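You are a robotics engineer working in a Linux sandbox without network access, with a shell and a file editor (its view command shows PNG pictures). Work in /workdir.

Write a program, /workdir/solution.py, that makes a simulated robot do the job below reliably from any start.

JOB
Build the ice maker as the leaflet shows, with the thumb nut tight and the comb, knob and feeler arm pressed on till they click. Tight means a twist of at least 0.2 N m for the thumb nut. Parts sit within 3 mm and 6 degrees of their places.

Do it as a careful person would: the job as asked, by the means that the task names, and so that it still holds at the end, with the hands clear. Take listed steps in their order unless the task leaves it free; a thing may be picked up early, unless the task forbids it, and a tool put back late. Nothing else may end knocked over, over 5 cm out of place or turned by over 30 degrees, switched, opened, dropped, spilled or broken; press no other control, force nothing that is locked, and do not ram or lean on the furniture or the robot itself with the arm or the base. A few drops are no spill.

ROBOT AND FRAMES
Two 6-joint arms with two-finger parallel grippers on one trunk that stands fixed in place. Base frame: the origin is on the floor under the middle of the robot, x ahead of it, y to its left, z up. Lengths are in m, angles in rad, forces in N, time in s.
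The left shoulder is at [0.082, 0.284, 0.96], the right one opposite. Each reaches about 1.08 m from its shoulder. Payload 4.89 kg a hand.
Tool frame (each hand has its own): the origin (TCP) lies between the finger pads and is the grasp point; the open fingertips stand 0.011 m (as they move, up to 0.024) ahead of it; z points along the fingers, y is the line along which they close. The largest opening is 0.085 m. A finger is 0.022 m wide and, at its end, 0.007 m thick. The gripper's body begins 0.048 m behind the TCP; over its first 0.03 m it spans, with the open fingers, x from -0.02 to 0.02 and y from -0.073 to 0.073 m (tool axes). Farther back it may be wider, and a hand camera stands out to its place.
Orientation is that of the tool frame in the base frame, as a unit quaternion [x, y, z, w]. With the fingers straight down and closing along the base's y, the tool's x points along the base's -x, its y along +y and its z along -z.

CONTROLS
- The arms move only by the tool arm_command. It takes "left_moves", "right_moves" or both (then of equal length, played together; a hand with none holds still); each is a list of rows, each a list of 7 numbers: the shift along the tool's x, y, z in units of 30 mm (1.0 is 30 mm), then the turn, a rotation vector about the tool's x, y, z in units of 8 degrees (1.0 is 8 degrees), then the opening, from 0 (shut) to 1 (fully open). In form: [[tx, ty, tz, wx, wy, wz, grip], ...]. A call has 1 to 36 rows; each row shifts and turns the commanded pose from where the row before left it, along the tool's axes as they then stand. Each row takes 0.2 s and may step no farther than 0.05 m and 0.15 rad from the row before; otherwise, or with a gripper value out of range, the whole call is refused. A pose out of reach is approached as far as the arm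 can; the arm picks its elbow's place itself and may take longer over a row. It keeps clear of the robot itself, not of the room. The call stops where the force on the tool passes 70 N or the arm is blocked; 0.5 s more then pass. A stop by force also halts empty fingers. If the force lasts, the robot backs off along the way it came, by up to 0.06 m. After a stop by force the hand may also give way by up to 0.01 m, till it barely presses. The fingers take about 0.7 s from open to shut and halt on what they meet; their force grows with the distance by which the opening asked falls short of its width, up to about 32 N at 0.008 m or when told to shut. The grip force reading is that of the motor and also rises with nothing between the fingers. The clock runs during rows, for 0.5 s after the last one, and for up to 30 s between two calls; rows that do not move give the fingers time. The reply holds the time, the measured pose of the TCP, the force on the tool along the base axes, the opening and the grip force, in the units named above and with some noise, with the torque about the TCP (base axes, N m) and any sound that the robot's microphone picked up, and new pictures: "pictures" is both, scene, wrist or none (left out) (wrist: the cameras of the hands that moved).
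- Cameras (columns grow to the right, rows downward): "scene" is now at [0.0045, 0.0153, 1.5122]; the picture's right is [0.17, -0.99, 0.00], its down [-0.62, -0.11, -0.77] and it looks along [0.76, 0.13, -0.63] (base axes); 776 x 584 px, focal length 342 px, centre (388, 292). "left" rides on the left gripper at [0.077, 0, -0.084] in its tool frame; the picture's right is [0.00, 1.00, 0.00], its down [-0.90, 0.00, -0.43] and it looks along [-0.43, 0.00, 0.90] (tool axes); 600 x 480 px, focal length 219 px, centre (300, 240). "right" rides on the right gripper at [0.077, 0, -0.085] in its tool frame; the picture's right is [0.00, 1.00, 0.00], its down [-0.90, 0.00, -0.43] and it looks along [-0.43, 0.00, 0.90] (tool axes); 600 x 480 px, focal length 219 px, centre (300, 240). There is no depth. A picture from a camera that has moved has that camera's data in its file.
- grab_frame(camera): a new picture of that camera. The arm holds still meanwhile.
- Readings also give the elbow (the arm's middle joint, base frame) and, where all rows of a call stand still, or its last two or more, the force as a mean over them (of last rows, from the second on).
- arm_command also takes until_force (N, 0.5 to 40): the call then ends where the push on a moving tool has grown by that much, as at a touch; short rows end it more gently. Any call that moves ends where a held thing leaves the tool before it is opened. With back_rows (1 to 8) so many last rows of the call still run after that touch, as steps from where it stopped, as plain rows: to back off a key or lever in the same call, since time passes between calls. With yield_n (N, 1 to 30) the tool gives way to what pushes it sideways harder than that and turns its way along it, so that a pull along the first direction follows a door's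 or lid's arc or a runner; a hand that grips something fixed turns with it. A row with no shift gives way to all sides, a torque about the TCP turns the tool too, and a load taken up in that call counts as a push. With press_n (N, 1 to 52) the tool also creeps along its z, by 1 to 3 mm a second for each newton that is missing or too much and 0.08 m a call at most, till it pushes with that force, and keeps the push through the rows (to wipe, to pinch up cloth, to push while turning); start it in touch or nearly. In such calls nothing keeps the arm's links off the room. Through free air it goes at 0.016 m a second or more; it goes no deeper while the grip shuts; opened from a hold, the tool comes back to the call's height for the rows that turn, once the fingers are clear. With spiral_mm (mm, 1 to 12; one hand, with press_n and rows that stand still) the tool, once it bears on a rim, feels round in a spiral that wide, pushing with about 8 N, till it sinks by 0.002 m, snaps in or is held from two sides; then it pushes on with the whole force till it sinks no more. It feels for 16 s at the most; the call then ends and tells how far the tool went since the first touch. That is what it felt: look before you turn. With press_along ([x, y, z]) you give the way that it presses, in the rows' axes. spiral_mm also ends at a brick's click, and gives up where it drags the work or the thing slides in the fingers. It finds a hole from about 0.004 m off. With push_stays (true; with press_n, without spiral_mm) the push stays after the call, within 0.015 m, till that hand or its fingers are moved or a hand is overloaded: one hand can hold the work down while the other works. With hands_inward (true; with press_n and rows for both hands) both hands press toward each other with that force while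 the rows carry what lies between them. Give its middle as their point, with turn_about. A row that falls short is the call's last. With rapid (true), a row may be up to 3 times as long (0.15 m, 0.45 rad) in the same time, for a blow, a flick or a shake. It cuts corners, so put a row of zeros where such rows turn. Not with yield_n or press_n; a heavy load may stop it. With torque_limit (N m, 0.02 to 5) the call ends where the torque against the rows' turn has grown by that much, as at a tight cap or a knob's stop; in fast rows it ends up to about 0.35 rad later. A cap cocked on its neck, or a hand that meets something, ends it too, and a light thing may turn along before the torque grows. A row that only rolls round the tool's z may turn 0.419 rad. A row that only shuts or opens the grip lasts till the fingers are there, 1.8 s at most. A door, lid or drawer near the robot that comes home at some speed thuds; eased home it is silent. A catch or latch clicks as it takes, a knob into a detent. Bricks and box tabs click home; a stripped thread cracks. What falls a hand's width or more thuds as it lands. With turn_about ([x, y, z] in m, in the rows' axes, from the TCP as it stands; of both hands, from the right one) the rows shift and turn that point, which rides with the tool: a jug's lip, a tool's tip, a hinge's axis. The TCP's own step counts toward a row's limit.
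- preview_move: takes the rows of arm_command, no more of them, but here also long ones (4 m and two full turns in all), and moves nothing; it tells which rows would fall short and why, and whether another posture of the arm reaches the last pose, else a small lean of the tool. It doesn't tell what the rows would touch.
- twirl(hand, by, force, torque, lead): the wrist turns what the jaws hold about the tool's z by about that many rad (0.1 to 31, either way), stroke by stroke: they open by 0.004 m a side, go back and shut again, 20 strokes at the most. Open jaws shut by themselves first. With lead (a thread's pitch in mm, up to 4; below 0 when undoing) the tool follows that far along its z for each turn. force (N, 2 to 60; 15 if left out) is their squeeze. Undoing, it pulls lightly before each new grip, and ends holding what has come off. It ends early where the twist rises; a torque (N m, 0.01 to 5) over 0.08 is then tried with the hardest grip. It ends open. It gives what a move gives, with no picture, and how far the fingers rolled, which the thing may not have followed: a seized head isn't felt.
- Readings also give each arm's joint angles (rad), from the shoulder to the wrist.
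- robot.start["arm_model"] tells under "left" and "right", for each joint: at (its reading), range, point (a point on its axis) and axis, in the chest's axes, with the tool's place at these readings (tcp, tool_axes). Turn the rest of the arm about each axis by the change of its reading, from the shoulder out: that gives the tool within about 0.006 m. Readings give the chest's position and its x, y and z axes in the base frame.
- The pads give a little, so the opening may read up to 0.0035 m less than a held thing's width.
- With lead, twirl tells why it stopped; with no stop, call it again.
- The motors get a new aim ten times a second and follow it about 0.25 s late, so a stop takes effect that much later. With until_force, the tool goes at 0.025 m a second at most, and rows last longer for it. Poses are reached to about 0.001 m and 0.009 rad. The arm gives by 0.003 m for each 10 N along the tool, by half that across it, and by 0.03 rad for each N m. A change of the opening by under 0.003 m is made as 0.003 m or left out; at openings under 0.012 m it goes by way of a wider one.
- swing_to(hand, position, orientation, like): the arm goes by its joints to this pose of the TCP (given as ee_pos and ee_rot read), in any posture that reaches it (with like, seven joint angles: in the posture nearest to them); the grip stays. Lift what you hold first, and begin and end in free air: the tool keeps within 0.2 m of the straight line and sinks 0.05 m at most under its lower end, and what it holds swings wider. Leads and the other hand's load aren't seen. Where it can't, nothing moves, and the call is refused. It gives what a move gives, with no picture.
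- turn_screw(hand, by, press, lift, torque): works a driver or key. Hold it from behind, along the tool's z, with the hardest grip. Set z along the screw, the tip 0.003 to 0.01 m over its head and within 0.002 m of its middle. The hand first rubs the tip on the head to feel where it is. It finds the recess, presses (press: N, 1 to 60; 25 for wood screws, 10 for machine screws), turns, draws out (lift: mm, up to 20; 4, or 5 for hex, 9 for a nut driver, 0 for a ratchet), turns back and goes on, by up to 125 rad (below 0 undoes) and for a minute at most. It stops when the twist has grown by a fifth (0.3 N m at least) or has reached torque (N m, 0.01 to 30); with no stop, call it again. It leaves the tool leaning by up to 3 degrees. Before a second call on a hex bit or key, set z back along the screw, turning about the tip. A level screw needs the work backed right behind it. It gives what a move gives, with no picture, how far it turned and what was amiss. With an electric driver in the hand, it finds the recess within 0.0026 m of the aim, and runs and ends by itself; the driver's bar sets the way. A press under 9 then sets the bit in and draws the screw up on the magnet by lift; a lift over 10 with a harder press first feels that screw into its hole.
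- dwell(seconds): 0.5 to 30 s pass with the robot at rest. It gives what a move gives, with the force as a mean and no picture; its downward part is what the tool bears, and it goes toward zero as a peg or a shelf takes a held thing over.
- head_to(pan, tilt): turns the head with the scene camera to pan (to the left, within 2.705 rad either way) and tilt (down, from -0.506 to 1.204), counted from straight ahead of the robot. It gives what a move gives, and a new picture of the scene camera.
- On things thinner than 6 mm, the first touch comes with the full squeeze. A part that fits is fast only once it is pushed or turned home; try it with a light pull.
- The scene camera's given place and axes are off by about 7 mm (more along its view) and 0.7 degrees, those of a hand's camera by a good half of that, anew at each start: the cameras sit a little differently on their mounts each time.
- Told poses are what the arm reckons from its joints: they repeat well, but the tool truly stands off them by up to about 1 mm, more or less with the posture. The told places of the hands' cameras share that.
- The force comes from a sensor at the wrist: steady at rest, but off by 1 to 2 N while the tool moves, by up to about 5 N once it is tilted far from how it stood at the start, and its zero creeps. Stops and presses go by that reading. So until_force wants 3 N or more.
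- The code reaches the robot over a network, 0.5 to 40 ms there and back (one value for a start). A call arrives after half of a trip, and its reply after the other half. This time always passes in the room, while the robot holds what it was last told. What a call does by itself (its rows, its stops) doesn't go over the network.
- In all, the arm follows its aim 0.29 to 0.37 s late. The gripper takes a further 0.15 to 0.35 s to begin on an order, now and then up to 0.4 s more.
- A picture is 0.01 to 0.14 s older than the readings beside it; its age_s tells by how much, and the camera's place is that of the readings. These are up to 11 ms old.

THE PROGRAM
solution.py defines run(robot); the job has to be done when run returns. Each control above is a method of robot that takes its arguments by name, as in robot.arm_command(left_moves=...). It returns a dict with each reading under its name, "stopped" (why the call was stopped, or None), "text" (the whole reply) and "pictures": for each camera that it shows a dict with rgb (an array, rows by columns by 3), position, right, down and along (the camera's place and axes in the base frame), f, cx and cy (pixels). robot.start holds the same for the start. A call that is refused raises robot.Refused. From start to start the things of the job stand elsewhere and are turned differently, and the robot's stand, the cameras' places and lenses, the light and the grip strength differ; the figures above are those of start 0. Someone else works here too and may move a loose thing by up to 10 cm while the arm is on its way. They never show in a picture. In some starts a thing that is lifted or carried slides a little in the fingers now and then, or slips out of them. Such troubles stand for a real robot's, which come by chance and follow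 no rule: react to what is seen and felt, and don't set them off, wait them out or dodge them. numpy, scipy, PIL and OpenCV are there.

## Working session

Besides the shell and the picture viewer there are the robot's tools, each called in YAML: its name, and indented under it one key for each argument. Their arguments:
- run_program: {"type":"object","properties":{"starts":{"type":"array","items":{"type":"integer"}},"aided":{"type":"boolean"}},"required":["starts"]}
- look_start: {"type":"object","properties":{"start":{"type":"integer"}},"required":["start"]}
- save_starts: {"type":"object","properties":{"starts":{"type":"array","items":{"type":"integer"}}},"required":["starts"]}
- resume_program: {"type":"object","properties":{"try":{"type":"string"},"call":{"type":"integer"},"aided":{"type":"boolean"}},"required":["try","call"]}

Start 0 reads:
time: 0.0
left_ee_pos: [0.4833, 0.3539, 1.2273]
left_ee_rot: [0.0, 1.0, 0.001, 0.0]
left_ft_force: [0.0, 0.0, 0.0]
left_torque: [0.0, 0.0, 0.0]
left_width: 0.0851
left_grasp_force: 0.0
left_joint angles: [-0.162, -0.175, 0.0, 1.511, 1.337, 1.571, -0.162]
left_elbow: [-0.0122, 0.4011, 1.3781]
right_ee_pos: [0.4551, -0.1339, 1.2332]
right_ee_rot: [0.0, 1.0, 0.001, 0.0]
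right_ft_force: [0.0, 0.0, 0.0]
right_torque: [0.0, 0.0, 0.0]
right_width: 0.0851
right_grasp_force: 0.1
right_joint angles: [0.347, -0.03, 0.0, 1.368, 1.339, 1.571, 0.349]
right_elbow: [0.0458, -0.4178, 1.3851]
chest position: [0.0001, -0.0001, 0.9601]
chest axes: [[1.0, 0.0004, 0.0], [-0.0004, 1.0, 0.0], [0.0, 0.0, 1.0]]
head pan, tilt: [0.168, 0.686]
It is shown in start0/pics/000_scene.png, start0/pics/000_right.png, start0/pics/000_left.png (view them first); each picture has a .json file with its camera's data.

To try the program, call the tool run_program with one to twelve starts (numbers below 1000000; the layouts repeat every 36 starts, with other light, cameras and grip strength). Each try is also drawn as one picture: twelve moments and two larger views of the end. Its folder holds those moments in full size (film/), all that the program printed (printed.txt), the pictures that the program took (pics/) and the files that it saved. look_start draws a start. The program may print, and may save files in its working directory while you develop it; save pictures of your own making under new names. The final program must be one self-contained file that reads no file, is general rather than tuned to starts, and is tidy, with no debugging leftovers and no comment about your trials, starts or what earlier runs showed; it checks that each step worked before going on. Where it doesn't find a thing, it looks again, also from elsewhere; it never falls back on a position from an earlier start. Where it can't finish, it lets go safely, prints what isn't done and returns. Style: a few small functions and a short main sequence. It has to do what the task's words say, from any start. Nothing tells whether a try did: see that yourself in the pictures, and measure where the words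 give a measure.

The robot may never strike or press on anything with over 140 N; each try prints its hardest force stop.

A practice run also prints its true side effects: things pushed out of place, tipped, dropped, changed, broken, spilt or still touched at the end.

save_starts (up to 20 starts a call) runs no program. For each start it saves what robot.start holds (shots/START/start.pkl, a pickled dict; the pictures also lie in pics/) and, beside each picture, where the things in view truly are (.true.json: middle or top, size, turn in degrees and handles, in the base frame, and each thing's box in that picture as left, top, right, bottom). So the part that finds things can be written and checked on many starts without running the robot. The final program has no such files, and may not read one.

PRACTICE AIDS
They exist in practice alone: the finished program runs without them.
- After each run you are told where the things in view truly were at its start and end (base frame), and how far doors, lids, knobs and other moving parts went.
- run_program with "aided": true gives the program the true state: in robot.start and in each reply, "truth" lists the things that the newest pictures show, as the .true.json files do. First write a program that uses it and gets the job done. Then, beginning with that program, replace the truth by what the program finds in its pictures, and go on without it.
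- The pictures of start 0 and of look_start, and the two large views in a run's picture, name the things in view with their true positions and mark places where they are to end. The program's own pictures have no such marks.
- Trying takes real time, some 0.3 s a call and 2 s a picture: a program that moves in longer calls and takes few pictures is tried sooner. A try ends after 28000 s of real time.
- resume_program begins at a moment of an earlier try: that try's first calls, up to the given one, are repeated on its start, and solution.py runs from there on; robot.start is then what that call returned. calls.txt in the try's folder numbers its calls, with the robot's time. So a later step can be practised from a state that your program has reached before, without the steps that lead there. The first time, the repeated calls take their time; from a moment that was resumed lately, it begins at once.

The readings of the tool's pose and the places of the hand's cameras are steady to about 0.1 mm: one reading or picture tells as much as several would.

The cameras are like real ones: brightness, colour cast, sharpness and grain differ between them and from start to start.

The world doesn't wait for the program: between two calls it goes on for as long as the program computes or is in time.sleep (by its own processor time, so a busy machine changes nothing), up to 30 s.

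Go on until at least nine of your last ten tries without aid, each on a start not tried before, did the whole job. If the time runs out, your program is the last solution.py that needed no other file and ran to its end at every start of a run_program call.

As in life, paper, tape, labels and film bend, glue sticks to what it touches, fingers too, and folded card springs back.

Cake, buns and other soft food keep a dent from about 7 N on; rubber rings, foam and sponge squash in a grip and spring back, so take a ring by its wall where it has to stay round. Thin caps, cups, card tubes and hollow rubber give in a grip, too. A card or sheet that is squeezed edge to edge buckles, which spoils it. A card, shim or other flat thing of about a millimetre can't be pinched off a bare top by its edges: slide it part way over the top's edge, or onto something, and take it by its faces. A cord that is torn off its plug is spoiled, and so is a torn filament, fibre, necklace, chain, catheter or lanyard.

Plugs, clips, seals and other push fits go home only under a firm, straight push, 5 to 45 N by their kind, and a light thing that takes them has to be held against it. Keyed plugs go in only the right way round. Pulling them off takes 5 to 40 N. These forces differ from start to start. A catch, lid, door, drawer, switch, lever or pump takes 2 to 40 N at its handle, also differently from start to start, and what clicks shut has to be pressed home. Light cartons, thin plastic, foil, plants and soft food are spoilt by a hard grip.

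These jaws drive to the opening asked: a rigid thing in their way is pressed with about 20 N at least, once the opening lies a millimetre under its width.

```bash
cd /workdir; ls -laR . | head -50; cat start0/pics/*.json; nproc; free -g; python3 -V
```

```text
.:
total 16
drwxr-xr-x  4 agent agent 4096 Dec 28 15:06 .
drwxr-xr-x 22 root  root  4096 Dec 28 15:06 ..
drwxr-xr-x  2 agent agent 4096 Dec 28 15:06 pics
drwxr-xr-x  3 agent agent 4096 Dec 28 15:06 start0

./pics:
total 8
drwxr-xr-x 2 agent agent 4096 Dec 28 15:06 .
drwxr-xr-x 4 agent agent 4096 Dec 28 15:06 ..

./start0:
total 12
drwxr-xr-x 3 agent agent 4096 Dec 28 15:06 .
drwxr-xr-x 4 agent agent 4096 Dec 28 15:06 ..
drwxr-xr-x 2 agent agent 4096 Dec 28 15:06 pics

./start0/pics:
total 1412
drwxr-xr-x 2 agent agent   4096 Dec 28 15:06 .
drwxr-xr-x 3 agent agent   4096 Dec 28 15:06 ..
-rw-r--r-- 1 agent agent    195 Jan  1  1970 000_left.json
-rw-r--r-- 1 agent agent 398480 Jan  1  1970 000_left.png
-rw-r--r-- 1 agent agent    194 Jan  1  1970 000_right.json
-rw-r--r-- 1 agent agent 374588 Jan  1  1970 000_right.png
-rw-r--r-- 1 agent agent    197 Jan  1  1970 000_scene.json
-rw-r--r-- 1 agent agent 643311 Jan  1  1970 000_scene.png
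{"position": [0.4062, 0.353, 1.3119], "right": [0.0014, 1.0, 0.0002], "down": [0.9022, -0.0014, 0.4313], "along": [0.4313, -0.0004, -0.9022], "f": 218.7, "cx": 300.0, "cy": 240.0, "age_s": 0.045}{"position": [0.3786, -0.1338, 1.3192], "right": [0.0027, 1.0, 0.0], "down": [0.9025, -0.0024, 0.4307], "along": [0.4307, -0.0011, -0.9025], "f": 218.7, "cx": 300.0, "cy": 240.0, "age_s": 0.049}{"position": [0.0045, 0.0153, 1.5122], "right": [0.1672, -0.9859, 0.0], "down": [-0.6243, -0.1059, -0.7739], "along": [0.7631, 0.1294, -0.6333], "f": 341.5, "cx": 388.0, "cy": 292.0, "age_s": 0.03}2
               total        used        free      shared  buff/cache   available
Mem:               3           0           3           0           0           3
Swap:              0           0           0
Python 3.13.15
```

View /workdir/start0/pics/000_scene.png

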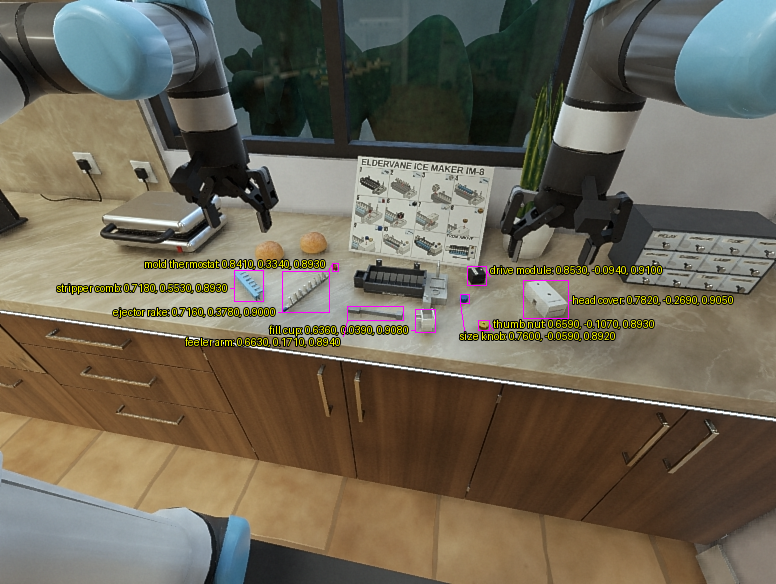

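View /workdir/start0/pics/000_right.png

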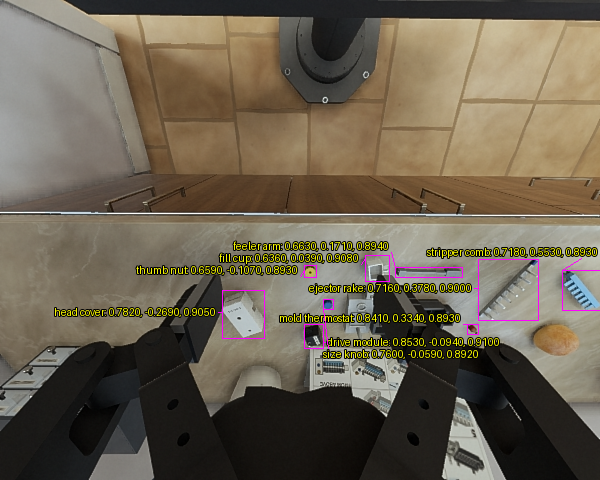

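View /workdir/start0/pics/000_left.png

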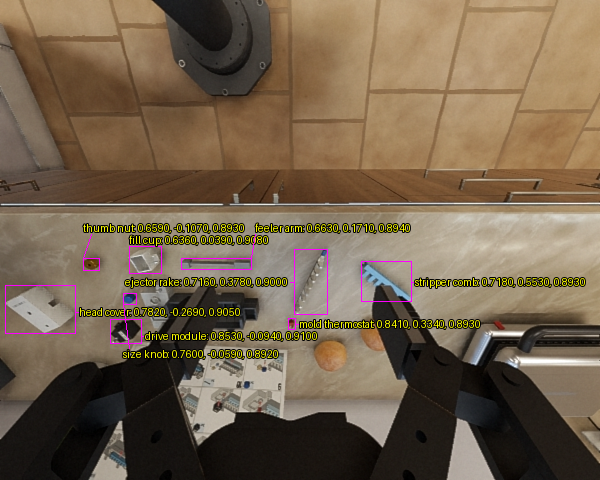

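save_starts:
  starts: [0,1,2,3,4,5,6,7,8,9,10,11,12,13,14,15,16,17]

```text
shots/0: start.pkl, pics/000_scene.true.json, pics/000_right.true.json, pics/000_left.true.json
shots/1: start.pkl, pics/000_scene.true.json, pics/000_right.true.json, pics/000_left.true.json
shots/2: start.pkl, pics/000_scene.true.json, pics/000_right.true.json, pics/000_left.true.json
shots/3: start.pkl, pics/000_scene.true.json, pics/000_right.true.json, pics/000_left.true.json
shots/4: start.pkl, pics/000_scene.true.json, pics/000_right.true.json, pics/000_left.true.json
shots/5: start.pkl, pics/000_scene.true.json, pics/000_right.true.json, pics/000_left.true.json
shots/6: start.pkl, pics/000_scene.true.json, pics/000_right.true.json, pics/000_left.true.json
shots/7: start.pkl, pics/000_scene.true.json, pics/000_right.true.json, pics/000_left.true.json
shots/8: start.pkl, pics/000_scene.true.json, pics/000_right.true.json, pics/000_left.true.json
shots/9: start.pkl, pics/000_scene.true.json, pics/000_right.true.json, pics/000_left.true.json
shots/10: start.pkl, pics/000_scene.true.json, pics/000_right.true.json, pics/000_left.true.json
shots/11: start.pkl, pics/000_scene.true.json, pics/000_right.true.json, pics/000_left.true.json
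shots/12: start.pkl, pics/000_scene.true.json, pics/000_right.true.json, pics/000_left.true.json
shots/13: start.pkl, pics/000_scene.true.json, pics/000_right.true.json, pics/000_left.true.json
shots/14: start.pkl, pics/000_scene.true.json, pics/000_right.true.json, pics/000_left.true.json
shots/15: start.pkl, pics/000_scene.true.json, pics/000_right.true.json, pics/000_left.true.json
shots/16: start.pkl, pics/000_scene.true.json, pics/000_right.true.json, pics/000_left.true.json
shots/17: start.pkl, pics/000_scene.true.json, pics/000_right.true.json, pics/000_left.true.json
```

look_start:
  start: 1

```text
time: 0.0
left_ee_pos: [0.4623, 0.1049, 1.189]
left_ee_rot: [0.0, 1.0, 0.0, 0.0]
left_ft_force: [0.0, 0.0, 0.0]
left_torque: [0.0, 0.0, 0.0]
left_width: 0.0851
left_grasp_force: 0.0
left_joint angles: [0.4, 0.01, 0.0, 1.443, 1.454, 1.571, 0.4]
left_elbow: [0.061, 0.4119, 1.3851]
right_ee_pos: [0.5105, -0.3323, 1.1578]
right_ee_rot: [-0.001, 1.0, 0.0, 0.0]
right_ft_force: [0.0, 0.0, 0.0]
right_torque: [0.0, 0.0, 0.0]
right_width: 0.0851
right_grasp_force: 0.1
right_joint angles: [-0.105, -0.124, 0.0, 1.649, 1.525, 1.571, -0.106]
right_elbow: [0.0079, -0.408, 1.3819]
chest position: [0.0, 0.0, 0.9601]
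chest axes: [[1.0, 0.0004, 0.0], [-0.0004, 1.0, 0.0], [0.0, 0.0, 1.0]]
head pan, tilt: [-0.119, 0.716]
pictures: runs/002_start1/pics/000_scene.png, runs/002_start1/pics/000_right.png, runs/002_start1/pics/000_left.png
```

```bash
cd /workdir; cat shots/0/pics/000_scene.true.json; echo; python3 -c "
import pickle
d=pickle.load(open('shots/0/start.pkl','rb'))
for k,v in d.items():
    if k!='pictures': print(k,':',v)
for k,v in d['pictures'].items(): print(k,{a:(b if a!='rgb' else b.shape) for a,b in v.items()})
"; pip list 2>/dev/null; which gcc g++ cc
```

```text
{"time_s": 0.0, "things": [{"name": "ejector rake", "centre": [0.716, 0.378, 0.9], "size": [0.183, 0.012, 0.031], "yaw": 158.0, "tilt": 0, "foot_top_z": [0.885, 0.916], "box": [282, 271, 329, 312]}, {"name": "fill cup", "centre": [0.636, 0.039, 0.908], "size": [0.044, 0.038, 0.046], "yaw": 102.0, "tilt": 0, "foot_top_z": [0.885, 0.931], "box": [415, 309, 435, 332]}, {"name": "mold thermostat", "centre": [0.841, 0.334, 0.893], "size": [0.016, 0.016, 0.016], "yaw": 44.0, "tilt": 0, "foot_top_z": [0.885, 0.901], "box": [332, 263, 338, 271]}, {"name": "drive module", "centre": [0.853, -0.094, 0.91], "size": [0.045, 0.04, 0.051], "yaw": 21.0, "tilt": 0, "foot_top_z": [0.885, 0.936], "box": [467, 266, 486, 285]}, {"name": "head cover", "centre": [0.782, -0.269, 0.905], "size": [0.054, 0.104, 0.04], "yaw": -66.0, "tilt": 0, "foot_top_z": [0.885, 0.925], "box": [523, 280, 568, 318]}, {"name": "stripper comb", "centre": [0.718, 0.553, 0.893], "size": [0.15, 0.03, 0.017], "yaw": -129.0, "tilt": 0, "foot_top_z": [0.885, 0.902], "box": [234, 270, 263, 301]}, {"name": "thumb nut", "centre": [0.659, -0.107, 0.893], "size": [0.025, 0.024, 0.017], "yaw": 66.0, "tilt": 0, "foot_top_z": [0.885, 0.902], "box": [478, 320, 489, 330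]}, {"name": "size knob", "centre": [0.76, -0.059, 0.892], "size": [0.022, 0.022, 0.015], "yaw": -51.0, "tilt": 0, "foot_top_z": [0.885, 0.9], "box": [460, 294, 469, 303]}, {"name": "feeler arm", "centre": [0.663, 0.171, 0.894], "size": [0.148, 0.016, 0.018], "yaw": -92.0, "tilt": 0, "foot_top_z": [0.885, 0.903], "box": [347, 306, 403, 320]}]}
stopped : None
text : time: 0.0
left_ee_pos: [0.4833, 0.3539, 1.2273]
left_ee_rot: [0.0, 1.0, 0.001, 0.0]
left_ft_force: [0.0, 0.0, 0.0]
left_torque: [0.0, 0.0, 0.0]
left_width: 0.0851
left_grasp_force: 0.0
left_joint angles: [-0.162, -0.175, 0.0, 1.511, 1.337, 1.571, -0.162]
left_elbow: [-0.0122, 0.4011, 1.3781]
right_ee_pos: [0.4551, -0.1339, 1.2332]
right_ee_rot: [0.0, 1.0, 0.001, 0.0]
right_ft_force: [0.0, 0.0, 0.0]
right_torque: [0.0, 0.0, 0.0]
right_width: 0.0851
right_grasp_force: 0.1
right_joint angles: [0.347, -0.03, 0.0, 1.368, 1.339, 1.571, 0.349]
right_elbow: [0.0458, -0.4178, 1.3851]
chest position: [0.0001, -0.0001, 0.9601]
chest axes: [[1.0, 0.0004, 0.0], [-0.0004, 1.0, 0.0], [0.0, 0.0, 1.0]]
head pan, tilt: [0.168, 0.686]
time : 0.0
left_ee_pos : [0.4833, 0.3539, 1.2273]
left_ee_rot : [0.0, 1.0, 0.001, 0.0]
left_ft_force : [0.0, 0.0, 0.0]
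left_torque : [0.0, 0.0, 0.0]
left_width : 0.0851
left_grasp_force : 0.0
left_joint angles : [-0.162, -0.175, 0.0, 1.511, 1.337, 1.571, -0.162]
left_elbow : [-0.0122, 0.4011, 1.3781]
right_ee_pos : [0.4551, -0.1339, 1.2332]
right_ee_rot : [0.0, 1.0, 0.001, 0.0]
right_ft_force : [0.0, 0.0, 0.0]
right_torque : [0.0, 0.0, 0.0]
right_width : 0.0851
right_grasp_force : 0.1
right_joint angles : [0.347, -0.03, 0.0, 1.368, 1.339, 1.571, 0.349]
right_elbow : [0.0458, -0.4178, 1.3851]
chest position : [0.0001, -0.0001, 0.9601]
chest axes : [[1.0, 0.0004, 0.0], [-0.0004, 1.0, 0.0], [0.0, 0.0, 1.0]]
head pan, tilt : [0.168, 0.686]
arm_model : {'left': {'at': [-0.16214, -0.17541, 0.0, 1.51215, 1.33745, 1.57167, -0.16214], 'range': [[-2.96706, 2.96706], [-1.65806, 1.95477], [0.0, 0.0], [0.03491, 2.86234], [-1.15192, 4.76475], [-2.96706, 2.96706], [-3.05433, 3.05433]], 'point': [[0.06, 0.42, 0.0], [0.0823, 0.2838, 0.0], [0.0823, 0.2838, 0.0], [-0.012, 0.4011, 0.4185], [0.3643, 0.4627, 0.5094], [0.3848, 0.3373, 0.5094], [0.4835, 0.3536, 0.4094]], 'axis': [[0.0, 0.0, -1.0], [-0.1614, 0.9869, 0.0], [0.0, 0.0, 0.0], [-0.1614, 0.9869, 0.0], [0.1614, -0.9869, 0.0], [0.9869, 0.1614, 0.0006], [-0.0004, -0.0009, 1.0]], 'slides': [False, False, False, False, False, False, False], 'tcp': [0.4836, 0.3537, 0.2674], 'tool_axes': [[-1.0, 0.0001, -0.0004], [0.0001, 1.0, 0.0009], [0.0004, 0.0009, -1.0]]}, 'right': {'at': [0.34767, -0.03037, 0.0, 1.36851, 1.33867, 1.56992, 0.34889], 'range': [[-2.96706, 2.96706], [-1.65806, 1.95477], [0.0, 0.0], [0.03491, 2.86234], [-1.15192, 4.76475], [-2.96706, 2.96706], [-3.05433, 3.05433]], 'point': [[0.06, -0.42, 0.0], [0.013, -0.2903, 0.0], [0.013, -0.2903, 0.0], [0.0455, -0.4178, 0.4248], [0.4041, -0.2879, 0.5152], [0.3609, -0.1685, 0.5152], [0.4549, -0.1343, 0.4152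]], 'axis': [[0.0, 0.0, 1.0], [-0.3407, 0.9402, 0.0], [0.0, 0.0, 0.0], [-0.3407, 0.9402, 0.0], [0.3407, -0.9402, 0.0], [-0.9402, -0.3407, -0.0005], [0.0002, 0.001, -1.0]], 'slides': [False, False, False, False, False, False, False], 'tcp': [0.4549, -0.1342, 0.2732], 'tool_axes': [[-1.0, 0.0012, -0.0002], [0.0012, 1.0, 0.001], [0.0002, 0.001, -1.0]]}}
scene {'position': array([0.0045, 0.0153, 1.5122]), 'right': array([ 0.1672, -0.9859,  0.    ]), 'down': array([-0.6243, -0.1059, -0.7739]), 'along': array([ 0.7631,  0.1294, -0.6333]), 'f': 341.5, 'cx': 388.0, 'cy': 292.0, 'age_s': 0.03, 'rgb': (584, 776, 3)}
right {'position': array([ 0.3786, -0.1338,  1.3192]), 'right': array([0.0027, 1.    , 0.    ]), 'down': array([ 0.9025, -0.0024,  0.4307]), 'along': array([ 0.4307, -0.0011, -0.9025]), 'f': 218.7, 'cx': 300.0, 'cy': 240.0, 'age_s': 0.049, 'rgb': (480, 600, 3)}
left {'position': array([0.4062, 0.353 , 1.3119]), 'right': array([1.4e-03, 1.0e+00, 2.0e-04]), 'down': array([ 0.9022, -0.0014,  0.4313]), 'along': array([ 4.313e-01, -4.000e-04, -9.022e-01]), 'f': 218.7, 'cx': 300.0, 'cy': 240.0, 'age_s': 0.045, 'rgb': (480, 600, 3)}which: no gcc in (/usr/local/sbin:/usr/local/bin:/usr/sbin:/usr/bin:/sbin:/bin)
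which: no g++ in (/usr/local/sbin:/usr/local/bin:/usr/sbin:/usr/bin:/sbin:/bin)
which: no cc in (/usr/local/sbin:/usr/local/bin:/usr/sbin:/usr/bin:/sbin:/bin)
```

save_starts:
  starts: [18,19,20,21,22,23,24,25,26,27,28,29,30,31,32,33,34,35]

```text
shots/18: start.pkl, pics/000_scene.true.json, pics/000_right.true.json, pics/000_left.true.json
shots/19: start.pkl, pics/000_scene.true.json, pics/000_right.true.json, pics/000_left.true.json
shots/20: start.pkl, pics/000_scene.true.json, pics/000_right.true.json, pics/000_left.true.json
shots/21: start.pkl, pics/000_scene.true.json, pics/000_right.true.json, pics/000_left.true.json
shots/22: start.pkl, pics/000_scene.true.json, pics/000_right.true.json, pics/000_left.true.json
shots/23: start.pkl, pics/000_scene.true.json, pics/000_right.true.json, pics/000_left.true.json
shots/24: start.pkl, pics/000_scene.true.json, pics/000_right.true.json, pics/000_left.true.json
shots/25: start.pkl, pics/000_scene.true.json, pics/000_right.true.json, pics/000_left.true.json
shots/26: start.pkl, pics/000_scene.true.json, pics/000_right.true.json, pics/000_left.true.json
shots/27: start.pkl, pics/000_scene.true.json, pics/000_right.true.json, pics/000_left.true.json
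shots/28: start.pkl, pics/000_scene.true.json, pics/000_right.true.json, pics/000_left.true.json
shots/29: start.pkl, pics/000_scene.true.json, pics/000_right.true.json, pics/000_left.true.json
shots/30: start.pkl, pics/000_scene.true.json, pics/000_right.true.json, pics/000_left.true.json
shots/31: start.pkl, pics/000_scene.true.json, pics/000_right.true.json, pics/000_left.true.json
shots/32: start.pkl, pics/000_scene.true.json, pics/000_right.true.json, pics/000_left.true.json
shots/33: start.pkl, pics/000_scene.true.json, pics/000_right.true.json, pics/000_left.true.json
shots/34: start.pkl, pics/000_scene.true.json, pics/000_right.true.json, pics/000_left.true.json
shots/35: start.pkl, pics/000_scene.true.json, pics/000_right.true.json, pics/000_left.true.json
```

View /workdir/runs/002_start1/pics/000_scene.png

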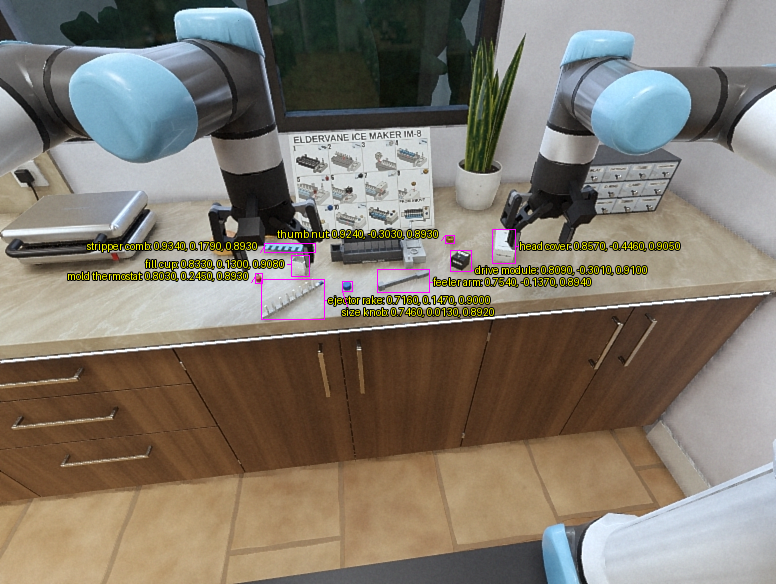

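```bash
cd /workdir; python3 -c "
import json,pickle,numpy as np
for s in range(36):
    T={}
    for c in ['scene','left','right']:
        for t in json.load(open(f'shots/{s}/pics/000_{c}.true.json'))['things']: T[t['name']]=t
    d=pickle.load(open(f'shots/{s}/start.pkl','rb'))
    print(s,d['head pan, tilt'],[round(d['pictures'][c]['f']) for c in ['scene','left','right']],len(T))
    for n in sorted(T):
        t=T[n]; print('   ',n.ljust(16),t['centre'],t['size'],t['yaw'],t['tilt'],t['foot_top_z'])
" > layouts.txt; head -60 layouts.txt; grep -v '^ ' layouts.txt; awk '/^ /{print $1,$2,$6,$7,$8,$10,$11,$12}' layouts.txt | sort | uniq -c; python3 -c "
import cv2,scipy,numpy;print(cv2.__version__,scipy.__version__,numpy.__version__)"; python3 -c "import matplotlib"; python3 -c "import torch"; python3 -c "import numba"; ls /usr/local/lib/python3*/site-packages
```

```text
0 [0.168, 0.686] [342, 219, 219] 9
    drive module     [0.853, -0.094, 0.91] [0.045, 0.04, 0.051] 21.0 0 [0.885, 0.936]
    ejector rake     [0.716, 0.378, 0.9] [0.183, 0.012, 0.031] 158.0 0 [0.885, 0.916]
    feeler arm       [0.663, 0.171, 0.894] [0.148, 0.016, 0.018] -92.0 0 [0.885, 0.903]
    fill cup         [0.636, 0.039, 0.908] [0.044, 0.038, 0.046] 102.0 0 [0.885, 0.931]
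    head cover       [0.782, -0.269, 0.905] [0.054, 0.104, 0.04] -66.0 0 [0.885, 0.925]
    mold thermostat  [0.841, 0.334, 0.893] [0.016, 0.016, 0.016] 44.0 0 [0.885, 0.901]
    size knob        [0.76, -0.059, 0.892] [0.022, 0.022, 0.015] -51.0 0 [0.885, 0.9]
    stripper comb    [0.718, 0.553, 0.893] [0.15, 0.03, 0.017] -129.0 0 [0.885, 0.902]
    thumb nut        [0.659, -0.107, 0.893] [0.025, 0.024, 0.017] 66.0 0 [0.885, 0.902]
1 [-0.119, 0.716] [374, 219, 219] 9
    drive module     [0.809, -0.301, 0.91] [0.045, 0.04, 0.051] -135.0 0 [0.885, 0.936]
    ejector rake     [0.716, 0.147, 0.9] [0.183, 0.012, 0.031] -51.0 0 [0.885, 0.916]
    feeler arm       [0.754, -0.137, 0.894] [0.148, 0.016, 0.018] 109.0 0 [0.885, 0.903]
    fill cup         [0.833, 0.13, 0.908] [0.044, 0.038, 0.046] -26.0 0 [0.885, 0.931]
    head cover       [0.857, -0.446, 0.905] [0.054, 0.104, 0.04] -111.0 0 [0.885, 0.925]
    mold thermostat  [0.803, 0.245, 0.893] [0.016, 0.016, 0.016] -174.0 0 [0.885, 0.901]
    size knob        [0.746, 0.013, 0.892] [0.022, 0.022, 0.015] 99.0 0 [0.885, 0.9]
    stripper comb    [0.934, 0.179, 0.893] [0.15, 0.03, 0.017] 77.0 0 [0.885, 0.902]
    thumb nut        [0.924, -0.303, 0.893] [0.025, 0.024, 0.017] 63.0 0 [0.885, 0.902]
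2 [0.035, 0.695] [402, 219, 219] 10
    drive module     [0.802, -0.127, 0.91] [0.045, 0.04, 0.051] 71.0 0 [0.885, 0.936]
    ejector rake     [0.702, 0.383, 0.9] [0.183, 0.012, 0.031] 73.0 0 [0.885, 0.916]
    feeler arm       [0.688, 0.137, 0.894] [0.148, 0.016, 0.018] 129.0 0 [0.885, 0.903]
    fill cup         [0.837, 0.34, 0.908] [0.044, 0.038, 0.046] -156.0 0 [0.885, 0.931]
    head cover       [0.833, -0.272, 0.905] [0.054, 0.104, 0.04] -93.0 0 [0.885, 0.925]
    ice mold         [0.824, 0.07, 0.926] [0.264, 0.134, 0.083] -90.0 0 [0.885, 0.968]
    mold thermostat  [0.847, 0.266, 0.893] [0.016, 0.016, 0.016] 68.0 0 [0.885, 0.901]
    size knob        [0.69, -0.039, 0.892] [0.022, 0.022, 0.015] 54.0 0 [0.885, 0.9]
    stripper comb    [0.744, 0.253, 0.893] [0.15, 0.03, 0.017] 8.0 0 [0.885, 0.902]
    thumb nut        [0.885, -0.155, 0.893] [0.025, 0.024, 0.017] -64.0 0 [0.885, 0.902]
3 [0.049, 0.503] [329, 219, 219] 9
    drive module     [0.849, -0.172, 0.91] [0.045, 0.04, 0.051] -63.0 0 [0.885, 0.936]
    ejector rake     [0.719, 0.363, 0.9] [0.183, 0.012, 0.031] -87.0 0 [0.885, 0.916]
    feeler arm       [0.778, -0.023, 0.894] [0.148, 0.016, 0.018] 89.0 0 [0.885, 0.903]
    fill cup         [0.72, 0.211, 0.908] [0.044, 0.038, 0.046] -45.0 0 [0.885, 0.931]
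    head cover       [0.875, -0.275, 0.905] [0.054, 0.104, 0.04] -61.0 0 [0.885, 0.925]
    mold thermostat  [0.88, 0.27, 0.893] [0.016, 0.016, 0.016] 141.0 0 [0.885, 0.901]
    size knob        [0.777, -0.157, 0.892] [0.022, 0.022, 0.015] -8.0 0 [0.885, 0.9]
    stripper comb    [0.791, 0.441, 0.893] [0.15, 0.03, 0.017] -99.0 0 [0.885, 0.902]
    thumb nut        [0.874, -0.097, 0.893] [0.025, 0.024, 0.017] -71.0 0 [0.885, 0.902]
4 [0.075, 0.7] [352, 219, 219] 9
    drive module     [0.807, -0.201, 0.91] [0.045, 0.04, 0.051] 128.0 0 [0.885, 0.936]
    ejector rake     [0.667, 0.265, 0.9] [0.183, 0.012, 0.031] 105.0 0 [0.885, 0.916]
    feeler arm       [0.665, 0.076, 0.894] [0.148, 0.016, 0.018] -56.0 0 [0.885, 0.903]
    fill cup         [0.894, 0.243, 0.908] [0.044, 0.038, 0.046] 45.0 0 [0.885, 0.931]
    head cover       [0.839, -0.329, 0.905] [0.054, 0.104, 0.04] -74.0 0 [0.885, 0.925]
    mold thermostat  [0.833, 0.276, 0.893] [0.016, 0.016, 0.016] 53.0 0 [0.885, 0.901]
    size knob        [0.687, -0.06, 0.892] [0.022, 0.022, 0.015] -59.0 0 [0.885, 0.9]
    stripper comb    [0.704, 0.424, 0.893] [0.15, 0.03, 0.017] 13.0 0 [0.885, 0.902]
    thumb nut        [0.675, -0.162, 0.893] [0.025, 0.024, 0.017] 159.0 0 [0.885, 0.902]
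5 [-0.031, 0.499] [370, 219, 219] 9
    drive module     [0.736, -0.155, 0.91] [0.045, 0.04, 0.051] -177.0 0 [0.885, 0.936]
    ejector rake     [0.714, 0.387, 0.9] [0.183, 0.012, 0.031] -97.0 0 [0.885, 0.916]
    feeler arm       [0.856, -0.167, 0.894] [0.148, 0.016, 0.018] 172.0 0 [0.885, 0.903]
    fill cup         [0.761, 0.245, 0.908] [0.044, 0.038, 0.046] -93.0 0 [0.885, 0.931]
    head cover       [0.788, -0.314, 0.905] [0.054, 0.104, 0.04] -69.0 0 [0.885, 0.925]
    mold thermostat  [0.81, 0.335, 0.893] [0.016, 0.016, 0.016] 124.0 0 [0.885, 0.901]
    size knob        [0.906, -0.111, 0.892] [0.022, 0.022, 0.015] 179.0 0 [0.885, 0.9]
    stripper comb    [0.827, 0.529, 0.893] [0.15, 0.03, 0.017] -87.0 0 [0.885, 0.902]
0 [0.168, 0.686] [342, 219, 219] 9
1 [-0.119, 0.716] [374, 219, 219] 9
2 [0.035, 0.695] [402, 219, 219] 10
3 [0.049, 0.503] [329, 219, 219] 9
4 [0.075, 0.7] [352, 219, 219] 9
5 [-0.031, 0.499] [370, 219, 219] 9
6 [-0.059, 0.663] [312, 219, 219] 9
7 [-0.063, 0.604] [353, 219, 219] 10
8 [0.173, 0.7] [319, 219, 219] 9
9 [0.098, 0.667] [291, 219, 219] 9
10 [0.003, 0.752] [386, 219, 219] 9
11 [-0.045, 0.66] [374, 219, 219] 10
12 [0.15, 0.672] [378, 219, 219] 10
13 [-0.084, 0.688] [327, 219, 219] 10
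14 [0.176, 0.712] [306, 219, 219] 10
15 [-0.099, 0.642] [314, 219, 219] 8
16 [-0.037, 0.487] [325, 219, 219] 9
17 [0.045, 0.691] [299, 219, 219] 9
18 [-0.038, 0.67] [296, 219, 219] 10
19 [0.141, 0.702] [298, 219, 219] 9
20 [-0.113, 0.661] [374, 219, 219] 9
21 [0.105, 0.689] [302, 219, 219] 9
22 [-0.009, 0.71] [370, 219, 219] 10
23 [0.11, 0.674] [350, 219, 219] 9
24 [0.15, 0.613] [385, 219, 219] 9
25 [-0.099, 0.654] [361, 219, 219] 9
26 [0.049, 0.522] [312, 219, 219] 9
27 [0.04, 0.778] [377, 219, 219] 10
28 [-0.031, 0.665] [386, 219, 219] 9
29 [-0.044, 0.653] [382, 219, 219] 9
30 [-0.031, 0.55] [311, 219, 219] 10
31 [-0.047, 0.791] [401, 219, 219] 9
32 [0.133, 0.579] [328, 219, 219] 10
33 [0.033, 0.475] [363, 219, 219] 9
34 [0.042, 0.628] [320, 219, 219] 9
35 [0.14, 0.695] [340, 219, 219] 10
     36 drive module [0.045, 0.04, 0.051] 0 [0.885, 0.936]
     36 ejector rake [0.183, 0.012, 0.031] 0 [0.885, 0.916]
     36 feeler arm [0.148, 0.016, 0.018] 0 [0.885, 0.903]
     36 fill cup [0.044, 0.038, 0.046] 0 [0.885, 0.931]
     36 head cover [0.054, 0.104, 0.04] 0 [0.885, 0.925]
     12 ice mold [0.264, 0.134, 0.083] 0 [0.885, 0.968]
     35 mold thermostat [0.016, 0.016, 0.016] 0 [0.885, 0.901]
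     36 size knob [0.022, 0.022, 0.015] 0 [0.885, 0.9]
     36 stripper comb [0.15, 0.03, 0.017] 0 [0.885, 0.902]
     36 thumb nut [0.025, 0.024, 0.017] 0 [0.885, 0.902]
4.12.0 1.16.1 2.3.5Traceback (most recent call last):
  File "<string>", line 1, in <module>
    import matplotlib
ModuleNotFoundError: No module named 'matplotlib'
Traceback (most recent call last):
  File "<string>", line 1, in <module>
    import torch
ModuleNotFoundError: No module named 'torch'
Traceback (most recent call last):
  File "<string>", line 1, in <module>
    import numba
ModuleNotFoundError: No module named 'numba'
```

```bash
cd /workdir; mkdir -p v; python3 -c "
import pickle,numpy as np,cv2
for k in range(2):
    ims=[]
    for s in range(k*18,k*18+18):
        d=pickle.load(open(f'shots/{s}/start.pkl','rb'))
        im=d['pictures']['scene']['rgb'][130:390,130:650,::-1].copy()
        cv2.putText(im,str(s),(5,250),0,0.8,(0,255,255),2)
        ims.append(im)
    cv2.imwrite(f'v/all{k}.jpg',np.vstack([np.hstack(ims[i*3:i*3+3]) for i in range(6)]))
"
```

```text
(no output)
```

View /workdir/v/all0.jpg

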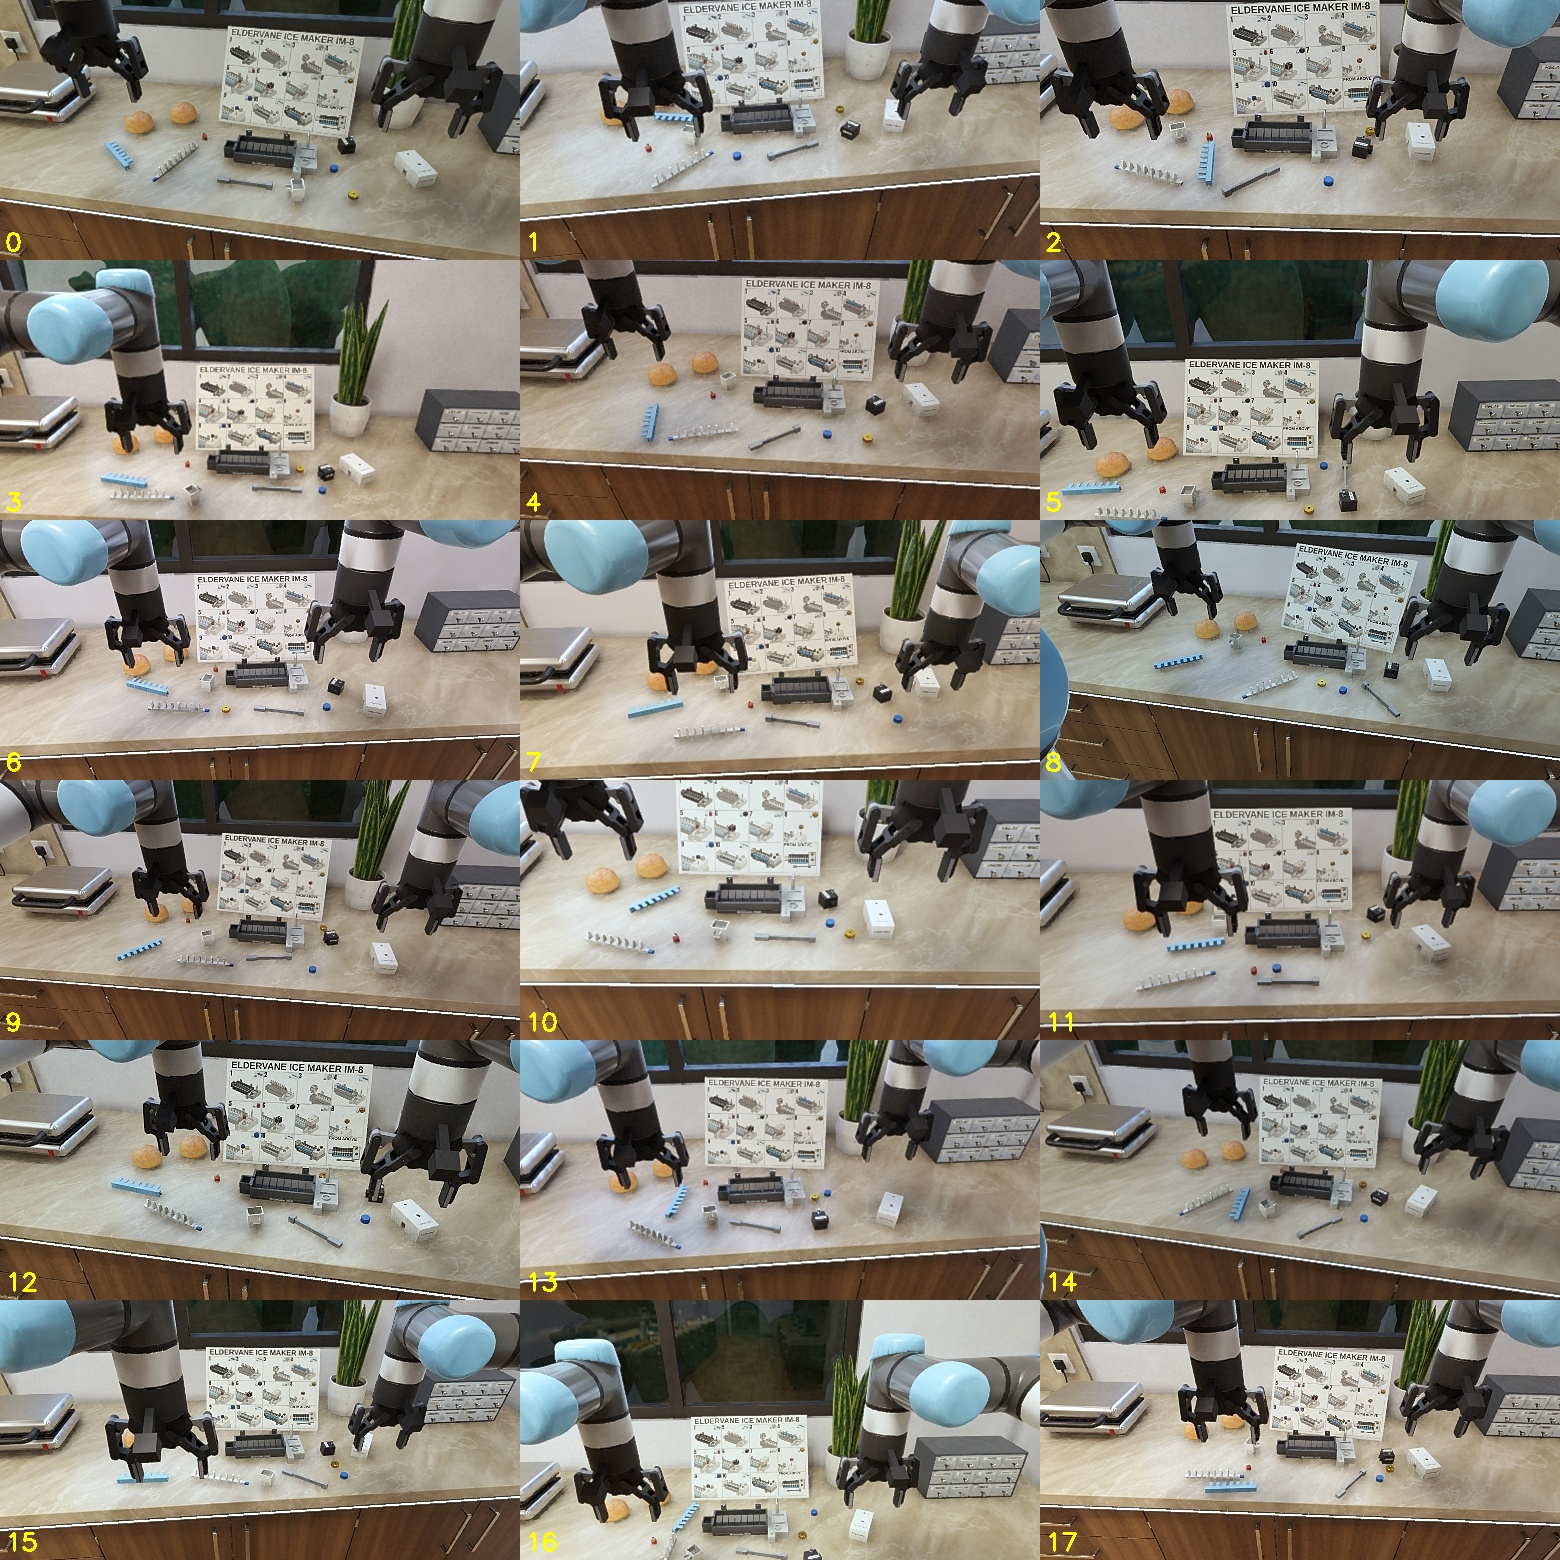

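```bash
cd /workdir; grep "ice mold" layouts.txt; python3 -c "
import json,pickle,numpy as np
A={}
for s in range(36):
    T={}
    for c in ['scene','left','right']:
        for t in json.load(open(f'shots/{s}/pics/000_{c}.true.json'))['things']: T[t['name']]=t
    for n,t in T.items(): A.setdefault(n,[]).append(t['centre'][:2]+[t['yaw']])
for n,a in A.items():
    a=np.array(a); print(n,a.min(0),a.max(0)); print('    ',sorted(a[:,2].astype(int).tolist()))
d=pickle.load(open('shots/2/start.pkl','rb'))
import cv2
p=d['pictures']['scene']
cv2.imwrite('v/a.png',cv2.resize(p['rgb'][110:340,190:560,::-1],None,fx=4,fy=4,interpolation=cv2.INTER_CUBIC))
print({k:v for k,v in p.items() if k!='rgb'}); print(d['text'])
"
```

```text
    ice mold         [0.824, 0.07, 0.926] [0.264, 0.134, 0.083] -90.0 0 [0.885, 0.968]
    ice mold         [0.824, -0.129, 0.926] [0.264, 0.134, 0.083] -90.0 0 [0.885, 0.968]
    ice mold         [0.824, -0.03, 0.926] [0.264, 0.134, 0.083] -90.0 0 [0.885, 0.968]
    ice mold         [0.824, 0.07, 0.926] [0.264, 0.134, 0.083] -90.0 0 [0.885, 0.968]
    ice mold         [0.824, -0.029, 0.926] [0.264, 0.134, 0.083] -90.0 0 [0.885, 0.968]
    ice mold         [0.774, 0.12, 0.926] [0.264, 0.134, 0.083] -90.0 0 [0.885, 0.968]
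    ice mold         [0.824, -0.079, 0.926] [0.264, 0.134, 0.083] -90.0 0 [0.885, 0.968]
    ice mold         [0.824, -0.03, 0.926] [0.264, 0.134, 0.083] -90.0 0 [0.885, 0.968]
    ice mold         [0.774, 0.12, 0.926] [0.264, 0.134, 0.083] -90.0 0 [0.885, 0.968]
    ice mold         [0.824, -0.129, 0.926] [0.264, 0.134, 0.083] -90.0 0 [0.885, 0.968]
    ice mold         [0.824, -0.03, 0.926] [0.264, 0.134, 0.083] -90.0 0 [0.885, 0.968]
    ice mold         [0.824, 0.07, 0.926] [0.264, 0.134, 0.083] -90.0 0 [0.885, 0.968]
ejector rake [ 6.45e-01  2.20e-02 -1.22e+02] [  0.82   0.43 176.  ]
     [-122, -120, -111, -109, -107, -105, -105, -99, -97, -97, -91, -91, -90, -90, -87, -87, -85, -84, -73, -72, -51, -30, 16, 69, 73, 80, 81, 84, 102, 105, 106, 131, 141, 158, 174, 176]
fill cup [ 6.36e-01 -1.23e-01 -1.75e+02] [  0.904   0.38  178.   ]
     [-175, -173, -166, -161, -156, -115, -102, -93, -82, -80, -57, -54, -45, -44, -29, -26, -23, -21, 1, 27, 45, 66, 72, 75, 79, 100, 100, 102, 130, 136, 155, 167, 168, 170, 173, 178]
mold thermostat [ 6.86e-01  1.00e-03 -1.79e+02] [  0.947   0.378 177.   ]
     [-179, -174, -173, -145, -136, -121, -105, -95, -93, -74, -65, -61, -59, -54, -49, -40, -34, -16, 1, 3, 27, 31, 44, 44, 45, 53, 62, 68, 107, 109, 124, 135, 141, 148, 177]
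drive module [   0.668   -0.364 -177.   ] [ 9.38e-01 -7.90e-02  1.71e+02]
     [-177, -135, -122, -119, -93, -84, -72, -63, -56, -37, -29, -28, -11, -6, 2, 3, 5, 16, 21, 22, 23, 44, 71, 73, 74, 77, 95, 105, 106, 111, 112, 128, 131, 158, 160, 171]
head cover [   0.68    -0.498 -125.   ] [  0.913  -0.222 -56.   ]
     [-125, -121, -121, -119, -119, -116, -116, -112, -111, -107, -99, -94, -93, -93, -90, -89, -89, -87, -86, -86, -84, -84, -75, -75, -74, -74, -72, -70, -69, -66, -65, -62, -61, -61, -57, -56]
stripper comb [ 6.39e-01  1.39e-01 -1.67e+02] [  0.951   0.553 170.   ]
     [-167, -153, -129, -113, -102, -101, -99, -99, -98, -92, -91, -90, -90, -87, -87, -85, -72, -63, -15, -5, 4, 8, 13, 69, 77, 80, 88, 101, 101, 123, 133, 134, 137, 144, 165, 170]
thumb nut [   0.659   -0.351 -179.   ] [9.41e-01 6.50e-02 1.59e+02]
     [-179, -171, -153, -139, -124, -119, -118, -99, -94, -87, -86, -84, -83, -80, -71, -64, -62, -33, -22, 2, 11, 12, 47, 56, 63, 63, 66, 81, 94, 110, 114, 123, 141, 141, 145, 159]
size knob [   0.664   -0.367 -178.   ] [9.06e-01 1.70e-02 1.79e+02]
     [-178, -177, -168, -165, -143, -142, -138, -135, -98, -80, -79, -74, -67, -59, -51, -39, -12, -11, -8, 18, 28, 38, 39, 54, 68, 71, 80, 80, 82, 99, 99, 108, 121, 156, 162, 179]
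feeler arm [   0.617   -0.307 -162.   ] [  0.856   0.285 172.   ]
     [-162, -135, -125, -122, -119, -110, -108, -104, -102, -98, -93, -92, -92, -86, -82, -75, -56, -54, -39, -16, 32, 40, 58, 59, 68, 70, 74, 76, 87, 89, 92, 109, 129, 131, 132, 172]
ice mold [  0.774  -0.129 -90.   ] [  0.824   0.12  -90.   ]
     [-90, -90, -90, -90, -90, -90, -90, -90, -90, -90, -90, -90]
{'position': array([0.0054, 0.0032, 1.5113]), 'right': array([ 0.0347, -0.9994,  0.    ]), 'down': array([-0.6404, -0.0223, -0.7677]), 'along': array([ 0.7673,  0.0267, -0.6408]), 'f': 401.8, 'cx': 388.0, 'cy': 292.0, 'age_s': 0.038}
time: 0.0
left_ee_pos: [0.4858, 0.2811, 1.1717]
left_ee_rot: [-0.001, 1.0, 0.0, 0.001]
left_ft_force: [0.0, 0.0, 0.0]
left_torque: [0.0, 0.0, 0.0]
left_width: 0.0851
left_grasp_force: 0.0
left_joint angles: [0.012, -0.15, 0.0, 1.635, 1.487, 1.571, 0.012]
left_elbow: [-0.0039, 0.4141, 1.3799]
right_ee_pos: [0.5387, -0.1538, 1.139]
right_ee_rot: [0.0, 1.0, 0.0, 0.0]
right_ft_force: [0.0, 0.0, 0.0]
right_torque: [0.0, 0.0, 0.0]
right_width: 0.0851
right_grasp_force: 0.1
right_joint angles: [0.26, 0.091, 0.0, 1.485, 1.576, 1.571, 0.26]
right_elbow: [0.0957, -0.4031, 1.383]
chest position: [-0.0001, -0.0, 0.9602]
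chest axes: [[1.0, 0.0, 0.0], [0.0, 1.0, 0.0], [0.0, 0.0, 1.0]]
head pan, tilt: [0.035, 0.695]
```

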